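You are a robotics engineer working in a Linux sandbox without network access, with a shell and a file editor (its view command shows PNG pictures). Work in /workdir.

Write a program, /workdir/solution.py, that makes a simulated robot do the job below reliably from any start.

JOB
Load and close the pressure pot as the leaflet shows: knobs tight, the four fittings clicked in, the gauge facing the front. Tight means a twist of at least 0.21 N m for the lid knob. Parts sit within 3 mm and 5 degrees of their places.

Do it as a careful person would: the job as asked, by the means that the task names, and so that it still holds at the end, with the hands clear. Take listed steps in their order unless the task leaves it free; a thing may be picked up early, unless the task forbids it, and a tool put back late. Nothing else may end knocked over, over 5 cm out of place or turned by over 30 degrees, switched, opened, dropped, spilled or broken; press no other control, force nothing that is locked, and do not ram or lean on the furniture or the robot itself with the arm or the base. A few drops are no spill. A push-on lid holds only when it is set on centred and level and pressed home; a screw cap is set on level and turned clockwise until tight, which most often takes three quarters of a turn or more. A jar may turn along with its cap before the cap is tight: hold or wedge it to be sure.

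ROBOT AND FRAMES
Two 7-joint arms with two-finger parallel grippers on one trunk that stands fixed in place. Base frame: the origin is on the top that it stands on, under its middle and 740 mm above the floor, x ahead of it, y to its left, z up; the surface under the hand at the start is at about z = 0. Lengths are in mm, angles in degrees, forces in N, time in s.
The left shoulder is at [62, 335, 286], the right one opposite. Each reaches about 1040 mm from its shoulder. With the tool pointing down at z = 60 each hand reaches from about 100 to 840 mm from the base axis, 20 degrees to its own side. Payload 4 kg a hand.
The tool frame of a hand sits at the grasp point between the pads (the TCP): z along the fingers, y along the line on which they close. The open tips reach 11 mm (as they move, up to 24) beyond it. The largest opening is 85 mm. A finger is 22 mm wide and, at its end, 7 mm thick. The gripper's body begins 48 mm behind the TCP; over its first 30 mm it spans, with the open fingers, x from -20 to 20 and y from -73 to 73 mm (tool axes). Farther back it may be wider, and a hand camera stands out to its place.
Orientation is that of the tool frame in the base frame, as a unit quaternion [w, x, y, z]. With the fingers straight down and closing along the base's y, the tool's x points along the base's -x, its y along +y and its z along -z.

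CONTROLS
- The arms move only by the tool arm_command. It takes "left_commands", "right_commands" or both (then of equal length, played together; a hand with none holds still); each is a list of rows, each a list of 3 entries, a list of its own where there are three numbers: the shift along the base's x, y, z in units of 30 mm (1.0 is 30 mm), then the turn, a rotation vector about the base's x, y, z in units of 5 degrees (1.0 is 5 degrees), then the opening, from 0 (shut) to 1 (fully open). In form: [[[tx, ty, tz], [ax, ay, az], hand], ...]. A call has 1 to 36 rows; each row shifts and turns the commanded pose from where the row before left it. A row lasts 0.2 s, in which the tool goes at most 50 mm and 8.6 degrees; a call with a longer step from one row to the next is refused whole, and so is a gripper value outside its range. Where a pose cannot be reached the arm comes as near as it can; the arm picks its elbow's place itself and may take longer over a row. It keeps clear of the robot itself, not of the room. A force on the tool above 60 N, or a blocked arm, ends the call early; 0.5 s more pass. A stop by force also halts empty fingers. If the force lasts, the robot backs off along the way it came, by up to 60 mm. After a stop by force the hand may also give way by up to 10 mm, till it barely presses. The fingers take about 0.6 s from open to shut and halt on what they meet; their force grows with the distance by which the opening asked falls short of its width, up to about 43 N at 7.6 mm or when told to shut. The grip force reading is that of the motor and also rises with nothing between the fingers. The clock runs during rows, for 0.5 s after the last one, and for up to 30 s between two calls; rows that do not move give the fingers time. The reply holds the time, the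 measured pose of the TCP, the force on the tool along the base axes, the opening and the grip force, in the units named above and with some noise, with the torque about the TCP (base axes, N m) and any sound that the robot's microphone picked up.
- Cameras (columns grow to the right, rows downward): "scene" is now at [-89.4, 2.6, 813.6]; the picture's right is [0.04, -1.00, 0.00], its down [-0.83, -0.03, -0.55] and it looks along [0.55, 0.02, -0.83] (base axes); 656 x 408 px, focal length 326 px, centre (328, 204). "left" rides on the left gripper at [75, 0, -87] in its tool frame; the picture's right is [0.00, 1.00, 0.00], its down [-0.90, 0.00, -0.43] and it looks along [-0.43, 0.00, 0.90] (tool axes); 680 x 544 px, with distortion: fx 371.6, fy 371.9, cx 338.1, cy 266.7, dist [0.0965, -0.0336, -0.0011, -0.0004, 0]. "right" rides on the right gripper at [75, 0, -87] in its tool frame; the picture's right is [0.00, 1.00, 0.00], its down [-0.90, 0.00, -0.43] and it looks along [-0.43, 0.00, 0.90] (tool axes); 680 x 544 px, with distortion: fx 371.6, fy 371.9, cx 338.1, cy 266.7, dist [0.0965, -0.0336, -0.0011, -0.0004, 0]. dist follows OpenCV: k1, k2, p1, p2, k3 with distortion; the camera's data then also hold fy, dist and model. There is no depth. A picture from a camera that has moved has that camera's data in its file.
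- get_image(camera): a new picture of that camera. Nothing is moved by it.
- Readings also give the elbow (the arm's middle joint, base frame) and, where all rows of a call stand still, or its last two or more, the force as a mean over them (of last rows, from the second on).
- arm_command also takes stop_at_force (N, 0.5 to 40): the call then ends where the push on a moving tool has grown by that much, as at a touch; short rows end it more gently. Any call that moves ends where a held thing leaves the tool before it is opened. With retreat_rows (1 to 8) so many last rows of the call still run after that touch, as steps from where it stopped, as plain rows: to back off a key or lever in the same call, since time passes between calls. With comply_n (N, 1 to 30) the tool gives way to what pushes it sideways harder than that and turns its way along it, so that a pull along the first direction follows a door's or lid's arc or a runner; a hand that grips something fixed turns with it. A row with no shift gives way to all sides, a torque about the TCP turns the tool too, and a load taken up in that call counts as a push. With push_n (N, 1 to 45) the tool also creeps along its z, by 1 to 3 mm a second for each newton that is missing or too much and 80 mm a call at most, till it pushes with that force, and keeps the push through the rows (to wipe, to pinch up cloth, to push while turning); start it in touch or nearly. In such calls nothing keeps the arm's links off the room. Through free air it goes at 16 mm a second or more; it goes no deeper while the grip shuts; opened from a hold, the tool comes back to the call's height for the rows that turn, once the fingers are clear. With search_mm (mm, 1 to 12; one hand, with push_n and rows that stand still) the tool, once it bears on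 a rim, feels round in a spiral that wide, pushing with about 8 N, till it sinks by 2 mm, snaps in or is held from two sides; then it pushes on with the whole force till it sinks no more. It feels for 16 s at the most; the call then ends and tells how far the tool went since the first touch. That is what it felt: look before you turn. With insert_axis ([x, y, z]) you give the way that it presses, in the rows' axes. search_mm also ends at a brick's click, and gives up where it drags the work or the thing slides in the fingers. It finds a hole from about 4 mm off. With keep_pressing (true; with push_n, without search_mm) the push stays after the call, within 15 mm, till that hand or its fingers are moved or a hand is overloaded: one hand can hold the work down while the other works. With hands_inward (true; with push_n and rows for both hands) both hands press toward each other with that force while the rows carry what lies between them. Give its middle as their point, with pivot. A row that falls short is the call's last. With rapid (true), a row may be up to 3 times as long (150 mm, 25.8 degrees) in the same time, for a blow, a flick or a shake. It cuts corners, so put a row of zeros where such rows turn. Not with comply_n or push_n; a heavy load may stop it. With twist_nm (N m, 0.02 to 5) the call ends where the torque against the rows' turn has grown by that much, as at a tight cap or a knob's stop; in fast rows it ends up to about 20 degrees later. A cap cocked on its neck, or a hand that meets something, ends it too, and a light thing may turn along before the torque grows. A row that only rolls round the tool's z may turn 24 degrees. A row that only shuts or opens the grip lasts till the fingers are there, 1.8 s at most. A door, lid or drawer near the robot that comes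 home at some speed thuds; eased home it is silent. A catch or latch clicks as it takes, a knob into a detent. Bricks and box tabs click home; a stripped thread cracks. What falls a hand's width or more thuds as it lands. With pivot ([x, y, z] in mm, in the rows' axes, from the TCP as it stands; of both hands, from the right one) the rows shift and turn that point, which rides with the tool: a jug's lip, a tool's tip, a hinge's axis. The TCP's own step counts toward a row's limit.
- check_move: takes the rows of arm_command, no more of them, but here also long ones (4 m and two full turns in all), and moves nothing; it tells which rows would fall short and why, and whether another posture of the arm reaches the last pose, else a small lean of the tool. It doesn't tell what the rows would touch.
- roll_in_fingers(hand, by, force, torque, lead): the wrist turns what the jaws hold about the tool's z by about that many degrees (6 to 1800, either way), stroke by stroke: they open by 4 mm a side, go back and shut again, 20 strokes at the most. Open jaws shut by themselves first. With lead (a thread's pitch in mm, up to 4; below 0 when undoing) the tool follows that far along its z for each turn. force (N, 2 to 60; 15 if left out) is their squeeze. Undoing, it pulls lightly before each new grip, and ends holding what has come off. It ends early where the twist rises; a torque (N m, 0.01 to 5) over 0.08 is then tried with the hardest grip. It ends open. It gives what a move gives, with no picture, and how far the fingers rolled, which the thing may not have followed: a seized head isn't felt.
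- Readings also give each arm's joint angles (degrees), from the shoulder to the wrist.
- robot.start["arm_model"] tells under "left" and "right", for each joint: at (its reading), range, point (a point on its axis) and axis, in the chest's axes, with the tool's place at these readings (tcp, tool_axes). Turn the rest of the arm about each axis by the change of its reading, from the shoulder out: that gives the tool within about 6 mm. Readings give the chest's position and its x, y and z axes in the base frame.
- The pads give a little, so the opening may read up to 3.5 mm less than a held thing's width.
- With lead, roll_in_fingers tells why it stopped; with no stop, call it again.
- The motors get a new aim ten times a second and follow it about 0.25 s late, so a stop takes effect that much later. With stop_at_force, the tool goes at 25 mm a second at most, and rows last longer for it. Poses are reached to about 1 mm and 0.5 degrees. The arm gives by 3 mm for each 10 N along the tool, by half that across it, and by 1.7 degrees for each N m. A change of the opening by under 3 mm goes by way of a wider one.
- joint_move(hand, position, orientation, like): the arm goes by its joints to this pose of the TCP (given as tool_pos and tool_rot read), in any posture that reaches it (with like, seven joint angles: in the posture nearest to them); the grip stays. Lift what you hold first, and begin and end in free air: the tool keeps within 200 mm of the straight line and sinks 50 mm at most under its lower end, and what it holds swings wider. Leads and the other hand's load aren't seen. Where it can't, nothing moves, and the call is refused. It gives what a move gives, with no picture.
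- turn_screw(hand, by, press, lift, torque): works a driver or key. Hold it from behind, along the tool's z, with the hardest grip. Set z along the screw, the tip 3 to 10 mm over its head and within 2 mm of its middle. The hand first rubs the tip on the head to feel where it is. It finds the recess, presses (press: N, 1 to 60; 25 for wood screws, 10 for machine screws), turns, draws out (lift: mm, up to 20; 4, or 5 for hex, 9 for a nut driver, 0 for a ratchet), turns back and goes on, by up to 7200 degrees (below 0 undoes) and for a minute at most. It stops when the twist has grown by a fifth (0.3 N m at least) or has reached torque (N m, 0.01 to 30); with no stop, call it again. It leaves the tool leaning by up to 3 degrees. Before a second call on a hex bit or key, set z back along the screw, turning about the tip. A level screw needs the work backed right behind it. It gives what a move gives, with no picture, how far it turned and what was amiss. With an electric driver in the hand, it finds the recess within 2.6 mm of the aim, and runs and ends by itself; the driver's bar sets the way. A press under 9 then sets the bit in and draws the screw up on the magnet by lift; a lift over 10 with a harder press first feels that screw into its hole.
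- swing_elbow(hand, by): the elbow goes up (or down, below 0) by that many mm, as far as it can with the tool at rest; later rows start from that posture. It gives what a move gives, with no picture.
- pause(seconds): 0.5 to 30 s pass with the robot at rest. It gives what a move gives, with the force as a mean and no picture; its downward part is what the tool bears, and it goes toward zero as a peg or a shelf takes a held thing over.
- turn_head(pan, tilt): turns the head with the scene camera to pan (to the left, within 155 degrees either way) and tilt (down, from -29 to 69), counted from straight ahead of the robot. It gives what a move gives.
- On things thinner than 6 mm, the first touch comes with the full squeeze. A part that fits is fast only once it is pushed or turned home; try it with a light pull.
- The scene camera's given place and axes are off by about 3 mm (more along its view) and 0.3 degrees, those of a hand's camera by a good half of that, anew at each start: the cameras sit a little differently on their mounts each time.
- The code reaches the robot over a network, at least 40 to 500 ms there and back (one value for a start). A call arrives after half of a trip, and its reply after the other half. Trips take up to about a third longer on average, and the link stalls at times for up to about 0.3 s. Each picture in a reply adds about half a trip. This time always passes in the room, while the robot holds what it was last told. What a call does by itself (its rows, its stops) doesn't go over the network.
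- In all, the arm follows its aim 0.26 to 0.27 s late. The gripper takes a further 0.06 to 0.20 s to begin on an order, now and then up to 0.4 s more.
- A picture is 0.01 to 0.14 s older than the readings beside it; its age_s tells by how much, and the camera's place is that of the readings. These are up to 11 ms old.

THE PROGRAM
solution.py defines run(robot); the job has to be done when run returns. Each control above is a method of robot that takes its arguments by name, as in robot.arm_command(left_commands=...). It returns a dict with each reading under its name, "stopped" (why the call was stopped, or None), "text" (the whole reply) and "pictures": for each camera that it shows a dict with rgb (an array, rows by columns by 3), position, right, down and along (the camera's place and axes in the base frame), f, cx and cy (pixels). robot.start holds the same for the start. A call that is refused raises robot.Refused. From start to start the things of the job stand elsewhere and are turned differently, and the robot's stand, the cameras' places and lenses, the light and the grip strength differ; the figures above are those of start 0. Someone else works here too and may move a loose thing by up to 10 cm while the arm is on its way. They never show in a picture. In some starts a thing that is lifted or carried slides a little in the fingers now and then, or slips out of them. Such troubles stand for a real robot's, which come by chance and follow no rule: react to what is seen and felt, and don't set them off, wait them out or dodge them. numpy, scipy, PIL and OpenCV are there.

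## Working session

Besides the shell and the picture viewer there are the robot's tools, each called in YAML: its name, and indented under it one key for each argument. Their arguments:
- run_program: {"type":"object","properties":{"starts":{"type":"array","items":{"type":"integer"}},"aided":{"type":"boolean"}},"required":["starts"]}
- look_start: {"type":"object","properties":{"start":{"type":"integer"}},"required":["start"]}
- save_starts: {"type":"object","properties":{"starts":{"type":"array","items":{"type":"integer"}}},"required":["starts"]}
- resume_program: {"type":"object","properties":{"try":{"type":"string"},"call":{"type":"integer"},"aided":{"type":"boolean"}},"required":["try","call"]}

Start 0 reads:
time: 0.0
left_tool_pos: [337.7, 165.4, 395.6]
left_tool_rot: [0.0, 0.0, 1.0, 0.0]
left_wrist_force: [0.0, -0.3, 0.4]
left_torque: [0.0, -0.02, 0.04]
left_grip_width: 85.3
left_grip_force: 0.0
left_joint angles: [19.9, 1.5, -10.8, 88.8, 0.3, 89.7, 149.3]
left_elbow: [68.9, 330.1, 707.7]
right_tool_pos: [426.8, -170.4, 327.8]
right_tool_rot: [0.0, 0.0, 1.0, 0.0]
right_wrist_force: [-0.4, -0.3, -0.2]
right_torque: [0.02, 0.0, 0.01]
right_grip_width: 85.0
right_grip_force: 0.0
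right_joint angles: [-12.8, 18.8, -49.9, 87.1, 14.5, 80.9, 142.1]
right_elbow: [187.9, -364.5, 683.6]
chest position: [-0.2, 0.1, 285.8]
chest axes: [[1.0, 0.0, 0.0], [0.0, 1.0, 0.0], [0.0, 0.0, 1.0]]
head pan, tilt: [2.1, 56.4]
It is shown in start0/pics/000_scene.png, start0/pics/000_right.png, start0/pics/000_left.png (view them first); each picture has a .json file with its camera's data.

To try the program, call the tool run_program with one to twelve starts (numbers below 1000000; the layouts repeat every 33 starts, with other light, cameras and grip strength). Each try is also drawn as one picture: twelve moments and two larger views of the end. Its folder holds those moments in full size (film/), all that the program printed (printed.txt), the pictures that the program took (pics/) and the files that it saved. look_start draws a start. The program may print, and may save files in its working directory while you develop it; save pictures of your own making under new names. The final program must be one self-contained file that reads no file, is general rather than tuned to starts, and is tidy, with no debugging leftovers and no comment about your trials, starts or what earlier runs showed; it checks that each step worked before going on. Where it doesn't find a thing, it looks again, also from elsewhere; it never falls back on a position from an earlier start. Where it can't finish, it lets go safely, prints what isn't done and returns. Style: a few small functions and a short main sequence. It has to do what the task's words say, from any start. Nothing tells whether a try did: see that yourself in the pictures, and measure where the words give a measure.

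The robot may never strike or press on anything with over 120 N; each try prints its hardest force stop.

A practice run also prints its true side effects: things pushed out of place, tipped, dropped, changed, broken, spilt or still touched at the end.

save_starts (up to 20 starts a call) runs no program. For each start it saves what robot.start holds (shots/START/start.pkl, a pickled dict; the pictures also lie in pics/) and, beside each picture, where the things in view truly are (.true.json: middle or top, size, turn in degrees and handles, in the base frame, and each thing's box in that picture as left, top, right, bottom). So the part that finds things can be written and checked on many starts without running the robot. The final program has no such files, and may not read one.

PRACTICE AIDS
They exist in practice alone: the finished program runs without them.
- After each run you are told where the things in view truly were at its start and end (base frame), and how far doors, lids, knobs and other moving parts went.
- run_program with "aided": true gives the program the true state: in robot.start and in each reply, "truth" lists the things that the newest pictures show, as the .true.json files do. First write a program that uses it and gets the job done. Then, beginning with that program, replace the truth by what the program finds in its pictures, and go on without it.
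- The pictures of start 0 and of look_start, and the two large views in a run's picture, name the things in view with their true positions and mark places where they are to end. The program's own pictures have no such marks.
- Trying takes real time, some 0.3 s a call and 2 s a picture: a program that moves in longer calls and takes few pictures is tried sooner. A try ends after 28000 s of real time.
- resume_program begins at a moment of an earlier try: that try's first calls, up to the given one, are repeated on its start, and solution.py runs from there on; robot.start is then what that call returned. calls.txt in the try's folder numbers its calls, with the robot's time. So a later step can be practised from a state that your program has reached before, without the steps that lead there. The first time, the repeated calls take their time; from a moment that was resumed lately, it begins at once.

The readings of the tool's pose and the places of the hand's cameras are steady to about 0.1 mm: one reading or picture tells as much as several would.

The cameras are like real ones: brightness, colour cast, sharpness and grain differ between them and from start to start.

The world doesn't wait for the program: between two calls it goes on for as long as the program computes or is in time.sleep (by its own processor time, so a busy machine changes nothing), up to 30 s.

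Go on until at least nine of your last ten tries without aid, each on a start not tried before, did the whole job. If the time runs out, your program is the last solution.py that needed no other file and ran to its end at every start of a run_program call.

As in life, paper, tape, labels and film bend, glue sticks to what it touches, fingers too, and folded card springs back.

```bash
cd /workdir; ls -laR . | head -50; cat start0/pics/*.json; nproc; free -g; python3 -c "import cv2, scipy, numpy; print(cv2.__version__, scipy.__version__, numpy.__version__)"; pip list 2>/dev/null
```

```text
.:
total 16
drwxr-xr-x  4 agent agent 4096 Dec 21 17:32 .
drwxr-xr-x 22 root  root  4096 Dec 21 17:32 ..
drwxr-xr-x  2 agent agent 4096 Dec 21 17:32 pics
drwxr-xr-x  3 agent agent 4096 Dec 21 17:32 start0

./pics:
total 8
drwxr-xr-x 2 agent agent 4096 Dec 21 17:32 .
drwxr-xr-x 4 agent agent 4096 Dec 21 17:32 ..

./start0:
total 12
drwxr-xr-x 3 agent agent 4096 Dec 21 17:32 .
drwxr-xr-x 4 agent agent 4096 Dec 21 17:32 ..
drwxr-xr-x 2 agent agent 4096 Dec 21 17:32 pics

./start0/pics:
total 1256
drwxr-xr-x 2 agent agent   4096 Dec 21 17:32 .
drwxr-xr-x 3 agent agent   4096 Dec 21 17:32 ..
-rw-r--r-- 1 agent agent    274 Jan  1  1970 000_left.json
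-rw-r--r-- 1 agent agent 437869 Jan  1  1970 000_left.png
-rw-r--r-- 1 agent agent    275 Jan  1  1970 000_right.json
-rw-r--r-- 1 agent agent 457445 Jan  1  1970 000_right.png
-rw-r--r-- 1 agent agent    190 Jan  1  1970 000_scene.json
-rw-r--r-- 1 agent agent 366875 Jan  1  1970 000_scene.png
{"position": [262.5, 166.3, 482.8], "right": [0.0007, 1.0, -0.0001], "down": [0.9026, -0.0006, 0.4304], "along": [0.4304, -0.0004, -0.9026], "f": 371.6, "cx": 338.1, "cy": 266.7, "fy": 371.9, "dist": [0.0965, -0.0336, -0.0011, -0.0004, 0], "model": "radial", "age_s": 0.093}{"position": [351.7, -170.9, 414.8], "right": [0.0011, 1.0, -0.0001], "down": [0.9025, -0.0009, 0.4305], "along": [0.4305, -0.0006, -0.9025], "f": 371.6, "cx": 338.1, "cy": 266.7, "fy": 371.9, "dist": [0.0965, -0.0336, -0.0011, -0.0004, 0], "model": "radial", "age_s": 0.079}{"position": [-89.4, 2.6, 813.6], "right": [0.0362, -0.9993, 0.0], "down": [-0.8327, -0.0301, -0.553], "along": [0.5526, 0.02, -0.8332], "f": 325.7, "cx": 328.0, "cy": 204.0, "age_s": 0.084}2
               total        used        free      shared  buff/cache   available
Mem:               3           0           3           0           0           3
Swap:              0           0           0
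4.12.0 1.16.1 2.3.5
```

View /workdir/start0/pics/000_scene.png

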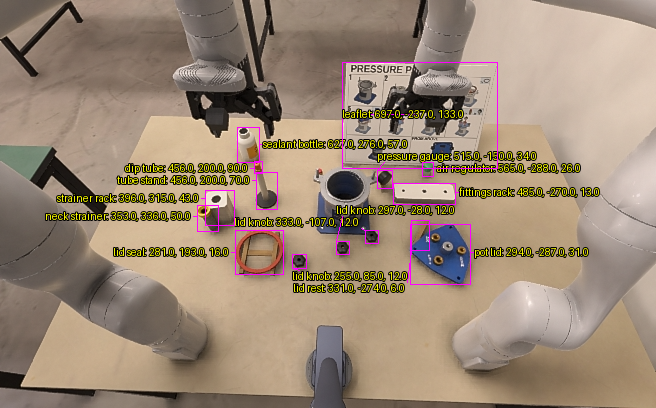

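View /workdir/start0/pics/000_right.png

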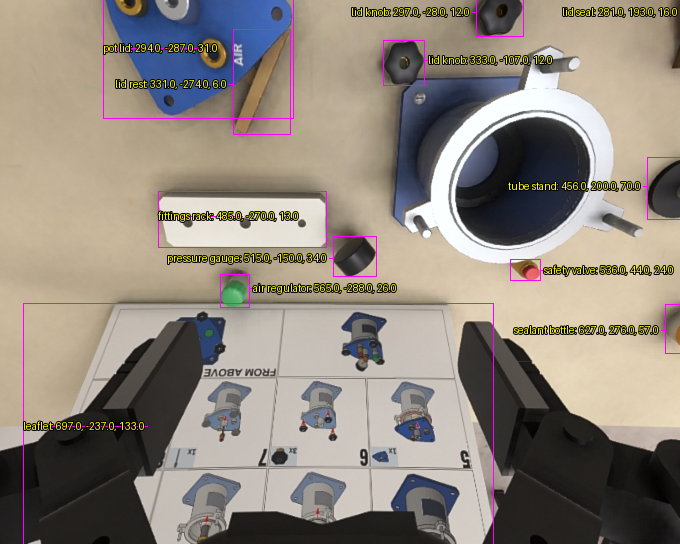

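View /workdir/start0/pics/000_left.png

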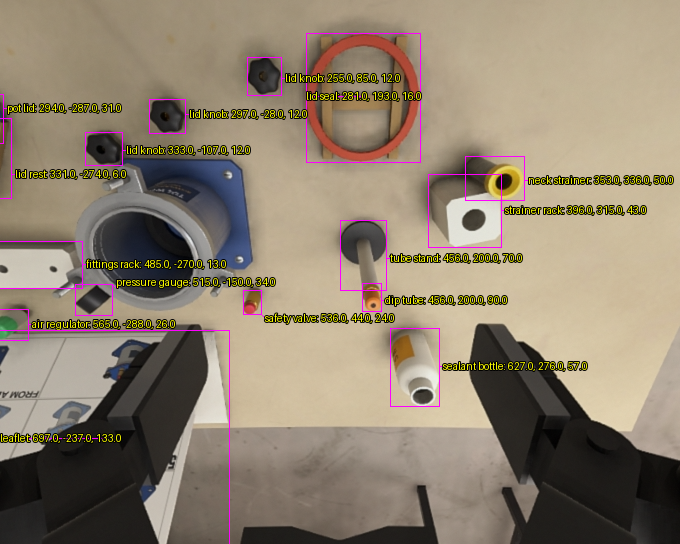

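save_starts:
  starts: [0,1,2,3,4,5,6,7,8,9,10,11,12,13,14,15,16,17,18,19]

```text
shots/0: start.pkl, pics/000_scene.true.json, pics/000_right.true.json, pics/000_left.true.json
shots/1: start.pkl, pics/000_scene.true.json, pics/000_right.true.json, pics/000_left.true.json
shots/2: start.pkl, pics/000_scene.true.json, pics/000_right.true.json, pics/000_left.true.json
shots/3: start.pkl, pics/000_scene.true.json, pics/000_right.true.json, pics/000_left.true.json
shots/4: start.pkl, pics/000_scene.true.json, pics/000_right.true.json, pics/000_left.true.json
shots/5: start.pkl, pics/000_scene.true.json, pics/000_right.true.json, pics/000_left.true.json
shots/6: start.pkl, pics/000_scene.true.json, pics/000_right.true.json, pics/000_left.true.json
shots/7: start.pkl, pics/000_scene.true.json, pics/000_right.true.json, pics/000_left.true.json
shots/8: start.pkl, pics/000_scene.true.json, pics/000_right.true.json, pics/000_left.true.json
shots/9: start.pkl, pics/000_scene.true.json, pics/000_right.true.json, pics/000_left.true.json
shots/10: start.pkl, pics/000_scene.true.json, pics/000_right.true.json, pics/000_left.true.json
shots/11: start.pkl, pics/000_scene.true.json, pics/000_right.true.json, pics/000_left.true.json
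shots/12: start.pkl, pics/000_scene.true.json, pics/000_right.true.json, pics/000_left.true.json
shots/13: start.pkl, pics/000_scene.true.json, pics/000_right.true.json, pics/000_left.true.json
shots/14: start.pkl, pics/000_scene.true.json, pics/000_right.true.json, pics/000_left.true.json
shots/15: start.pkl, pics/000_scene.true.json, pics/000_right.true.json, pics/000_left.true.json
shots/16: start.pkl, pics/000_scene.true.json, pics/000_right.true.json, pics/000_left.true.json
shots/17: start.pkl, pics/000_scene.true.json, pics/000_right.true.json, pics/000_left.true.json
shots/18: start.pkl, pics/000_scene.true.json, pics/000_right.true.json, pics/000_left.true.json
shots/19: start.pkl, pics/000_scene.true.json, pics/000_right.true.json, pics/000_left.true.json
```

look_start:
  start: 1

```text
time: 0.0
left_tool_pos: [445.5, 311.5, 326.1]
left_tool_rot: [0.001, 0.0, 1.0, 0.0]
left_wrist_force: [0.2, 0.5, 0.5]
left_torque: [-0.01, -0.01, -0.01]
left_grip_width: 85.3
left_grip_force: 0.1
left_joint angles: [125.3, -27.0, 97.1, 92.7, 26.9, 84.3, 149.9]
left_elbow: [176.4, 471.1, 664.5]
right_tool_pos: [369.6, -69.5, 351.4]
right_tool_rot: [0.0, 0.0, 1.0, 0.0]
right_wrist_force: [-0.4, -0.4, 1.1]
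right_torque: [-0.02, -0.02, -0.01]
right_grip_width: 85.2
right_grip_force: 0.0
right_joint angles: [45.4, 12.5, 7.2, 84.0, -1.5, 83.5, 141.7]
right_elbow: [127.9, -264.2, 695.4]
chest position: [-0.0, 0.0, 285.7]
chest axes: [[1.0, -0.0002, 0.0], [0.0002, 1.0, 0.0], [0.0, 0.0, 1.0]]
head pan, tilt: [5.1, 58.1]
pictures: runs/002_start1/pics/000_scene.png, runs/002_start1/pics/000_right.png, runs/002_start1/pics/000_left.png
```

```bash
cd /workdir; ls shots/0 shots/0/pics; python3 -c "
import json
for c in ['scene']:
    d=json.load(open(f'shots/0/pics/000_{c}.true.json'))
    print(type(d))
    for x in (d if isinstance(d,list) else d.items()): print(x)
import pickle
s=pickle.load(open('shots/0/start.pkl','rb'))
for k,v in s.items():
    if k!='pictures': print(k, v)
print({k:(v if k!='rgb' else v.shape) for k,v in s['pictures']['left'].items()})
"
```

```text
shots/0:
pics
start.pkl

shots/0/pics:
000_left.json
000_left.png
000_left.true.json
000_right.json
000_right.png
000_right.true.json
000_scene.json
000_scene.png
000_scene.true.json
<class 'dict'>
('time_s', 0.0)
('things', [{'name': 'sealant bottle', 'centre': [627.0, 276.0, 57.0], 'size': [56.0, 56.0, 113.0], 'yaw': 41.0, 'tilt': 0, 'foot_top_z': [0.0, 113.0], 'box': [237, 127, 259, 162]}, {'name': 'neck strainer', 'centre': [353.0, 336.0, 50.0], 'size': [34.0, 32.0, 95.0], 'yaw': 161.0, 'tilt': 0, 'foot_top_z': [3.0, 98.0], 'box': [197, 205, 218, 231]}, {'name': 'lid seal', 'centre': [281.0, 193.0, 16.0], 'size': [127.0, 127.0, 7.0], 'yaw': -90.0, 'tilt': 0, 'foot_top_z': [12.0, 19.0], 'box': [235, 230, 283, 274]}, {'name': 'pot lid', 'centre': [294.0, -287.0, 31.0], 'size': [173.0, 157.0, 38.0], 'yaw': 178.0, 'tilt': 0, 'foot_top_z': [12.0, 50.0], 'box': [410, 224, 470, 284]}, {'name': 'lid knob', 'centre':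 [255.0, 85.0, 12.0], 'size': [32.0, 37.0, 23.0], 'yaw': 12.0, 'tilt': 0, 'foot_top_z': [0.0, 23.0], 'box': [292, 254, 306, 268]}, {'name': 'lid knob', 'centre': [333.0, -107.0, 12.0], 'size': [32.0, 37.0, 23.0], 'yaw': 6.0, 'tilt': 0, 'foot_top_z': [0.0, 23.0], 'box': [365, 230, 378, 243]}, {'name': 'lid knob', 'centre': [297.0, -28.0, 12.0], 'size': [32.0, 37.0, 23.0], 'yaw': -56.0, 'tilt': 0, 'foot_top_z': [0.0, 23.0], 'box': [336, 241, 349, 254]}, {'name': 'dip tube', 'centre': [456.0, 200.0, 90.0], 'size': [19.0, 19.0, 156.0], 'yaw': -58.0, 'tilt': 0, 'foot_top_z': [12.0, 168.0], 'box': [254, 161, 262, 173]}, {'name': 'pressure gauge', 'centre': [515.0, -150.0, 34.0], 'size': [43.0, 22.0, 67.0], 'yaw': 129.0, 'tilt': 0, 'foot_top_z': [0.0, 68.0], 'box': [377, 170, 392, 188]}, {'name': 'safety valve', 'centre': [536.0, 44.0, 24.0], 'size': [20.0, 20.0, 48.0], 'yaw': 148.0, 'tilt': 0, 'foot_top_z': [0.0, 48.0]}, {'name': 'air regulator', 'centre': [565.0, -288.0, 26.0], 'size': [26.0, 26.0, 52.0], 'yaw': -20.0, 'tilt': 0, 'foot_top_z': [0.0, 52.0], 'box': [422, 162, 433, 176]}, {'name': 'fittings rack', 'centre': [485.0, -270.0, 13.0], 'size': [176.0, 56.0, 25.0], 'yaw': -90.0, 'tilt': 0, 'foot_top_z': [0.0, 25.0], 'box': [393, 183, 455, 204]}, {'name': 'lid rest', 'centre': [331.0, -274.0, 6.0], 'size': [82.0, 100.0, 12.0], 'yaw': -120.0, 'tilt': 0, 'foot_top_z': [0.0, 12.0], 'box': [411, 220, 429, 250]}, {'name': 'leaflet', 'centre': [697.0, -237.0, 133.0], 'size': [420.0, 193.0, 265.0], 'yaw': -90.0, 'tilt': 0, 'foot_top_z': [0.0, 265.0], 'box': [342, 62, 497, 168]}, {'name': 'strainer rack', 'centre': [396.0, 315.0, 43.0], 'size': [56.0, 56.0, 86.0], 'yaw': -78.0, 'tilt': 0, 'foot_top_z': [0.0, 86.0], 'box': [205, 190, 234, 225]}, {'name': 'tube stand', 'centre':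 [456.0, 200.0, 70.0], 'size': [64.0, 64.0, 140.0], 'yaw': -58.0, 'tilt': 0, 'foot_top_z': [0.0, 140.0], 'box': [256, 172, 277, 209]}])
stopped None
text time: 0.0
left_tool_pos: [337.7, 165.4, 395.6]
left_tool_rot: [0.0, 0.0, 1.0, 0.0]
left_wrist_force: [0.0, -0.3, 0.4]
left_torque: [0.0, -0.02, 0.04]
left_grip_width: 85.3
left_grip_force: 0.0
left_joint angles: [19.9, 1.5, -10.8, 88.8, 0.3, 89.7, 149.3]
left_elbow: [68.9, 330.1, 707.7]
right_tool_pos: [426.8, -170.4, 327.8]
right_tool_rot: [0.0, 0.0, 1.0, 0.0]
right_wrist_force: [-0.4, -0.3, -0.2]
right_torque: [0.02, 0.0, 0.01]
right_grip_width: 85.0
right_grip_force: 0.0
right_joint angles: [-12.8, 18.8, -49.9, 87.1, 14.5, 80.9, 142.1]
right_elbow: [187.9, -364.5, 683.6]
chest position: [-0.2, 0.1, 285.8]
chest axes: [[1.0, 0.0, 0.0], [0.0, 1.0, 0.0], [0.0, 0.0, 1.0]]
head pan, tilt: [2.1, 56.4]
time 0.0
left_tool_pos [337.7, 165.4, 395.6]
left_tool_rot [0.0, 0.0, 1.0, 0.0]
left_wrist_force [0.0, -0.3, 0.4]
left_torque [0.0, -0.02, 0.04]
left_grip_width 85.3
left_grip_force 0.0
left_joint angles [19.9, 1.5, -10.8, 88.8, 0.3, 89.7, 149.3]
left_elbow [68.9, 330.1, 707.7]
right_tool_pos [426.8, -170.4, 327.8]
right_tool_rot [0.0, 0.0, 1.0, 0.0]
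right_wrist_force [-0.4, -0.3, -0.2]
right_torque [0.02, 0.0, 0.01]
right_grip_width 85.0
right_grip_force 0.0
right_joint angles [-12.8, 18.8, -49.9, 87.1, 14.5, 80.9, 142.1]
right_elbow [187.9, -364.5, 683.6]
chest position [-0.2, 0.1, 285.8]
chest axes [[1.0, 0.0, 0.0], [0.0, 1.0, 0.0], [0.0, 0.0, 1.0]]
head pan, tilt [2.1, 56.4]
arm_model {'left': {'at': [19.95, 1.47, -10.75, 88.82, 0.27, 89.72, 149.3], 'range': [[-175.0, 175.0], [-126.0, 126.0], [-175.0, 175.0], [2.0, 145.0], [-175.0, 175.0], [-117.0, 117.0], [-175.0, 175.0]], 'point': [[60.0, 330.0, -128.3], [61.8, 335.1, 0.0], [69.1, 339.2, 210.3], [70.9, 331.9, 420.7], [246.9, 220.0, 419.7], [337.9, 165.8, 419.2], [337.8, 165.6, 251.8]], 'axis': [[0.0, 0.0, -1.0], [0.3412, 0.94, 0.0], [0.0242, -0.0088, 0.9997], [0.5105, 0.8599, -0.0048], [0.8599, -0.5105, -0.0047], [0.5105, 0.8599, 0.0], [0.0, -0.0001, -1.0]], 'slides': [False, False, False, False, False, False, False], 'tcp': [337.8, 165.6, 109.7], 'tool_axes': [[-1.0, -0.0001, 0.0], [-0.0001, 1.0, -0.0001], [0.0, -0.0001, -1.0]]}, 'right': {'at': [-12.81, 18.79, -49.94, 87.07, 14.46, 80.86, 142.08], 'range': [[-175.0, 175.0], [-126.0, 126.0], [-175.0, 175.0], [2.0, 145.0], [-175.0, 175.0], [-117.0, 117.0], [-175.0, 175.0]], 'point': [[60.0, -330.0, -128.3], [58.8, -335.2, 0.0], [123.5, -356.5, 199.2], [186.0, -366.5, 399.9], [344.7, -235.0, 368.4], [427.1, -170.6, 351.6], [427.0, -170.4, 184.2]], 'axis': [[0.0, 0.0, 1.0], [0.2217, 0.9751, 0.0], [-0.3141, 0.0714, -0.9467], [-0.5638, 0.7882, 0.2465], [-0.7789, -0.6068, 0.1587], [-0.6146, 0.7889, 0.0], [-0.0001, -0.0001, 1.0]], 'slides': [False, False, False, False, False, False, False], 'tcp': [427.0, -170.4, 42.1], 'tool_axes': [[-1.0, 0.0, -0.0001], [0.0, 1.0, 0.0001], [0.0001, 0.0001, -1.0]]}}
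{'position': array([262.5, 166.3, 482.8]), 'right': array([ 7.e-04,  1.e+00, -1.e-04]), 'down': array([ 9.026e-01, -6.000e-04,  4.304e-01]), 'along': array([ 4.304e-01, -4.000e-04, -9.026e-01]), 'f': 371.6, 'cx': 338.1, 'cy': 266.7, 'fy': 371.9, 'dist': array([ 0.0965, -0.0336, -0.0011, -0.0004,  0.    ]), 'model': 'radial', 'age_s': 0.093, 'rgb': (544, 680, 3)}
```

View /workdir/runs/002_start1/pics/000_scene.png

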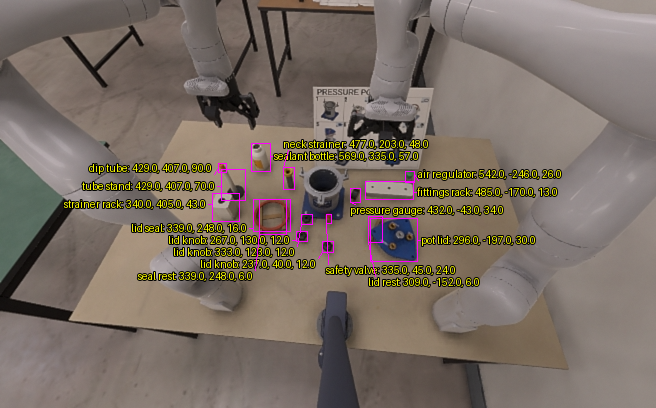

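save_starts:
  starts: [20,21,22,23,24,25,26,27,28,29,30,31,32]

```text
shots/20: start.pkl, pics/000_scene.true.json, pics/000_right.true.json, pics/000_left.true.json
shots/21: start.pkl, pics/000_scene.true.json, pics/000_right.true.json, pics/000_left.true.json
shots/22: start.pkl, pics/000_scene.true.json, pics/000_right.true.json, pics/000_left.true.json
shots/23: start.pkl, pics/000_scene.true.json, pics/000_right.true.json, pics/000_left.true.json
shots/24: start.pkl, pics/000_scene.true.json, pics/000_right.true.json, pics/000_left.true.json
shots/25: start.pkl, pics/000_scene.true.json, pics/000_right.true.json, pics/000_left.true.json
shots/26: start.pkl, pics/000_scene.true.json, pics/000_right.true.json, pics/000_left.true.json
shots/27: start.pkl, pics/000_scene.true.json, pics/000_right.true.json, pics/000_left.true.json
shots/28: start.pkl, pics/000_scene.true.json, pics/000_right.true.json, pics/000_left.true.json
shots/29: start.pkl, pics/000_scene.true.json, pics/000_right.true.json, pics/000_left.true.json
shots/30: start.pkl, pics/000_scene.true.json, pics/000_right.true.json, pics/000_left.true.json
shots/31: start.pkl, pics/000_scene.true.json, pics/000_right.true.json, pics/000_left.true.json
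shots/32: start.pkl, pics/000_scene.true.json, pics/000_right.true.json, pics/000_left.true.json
```

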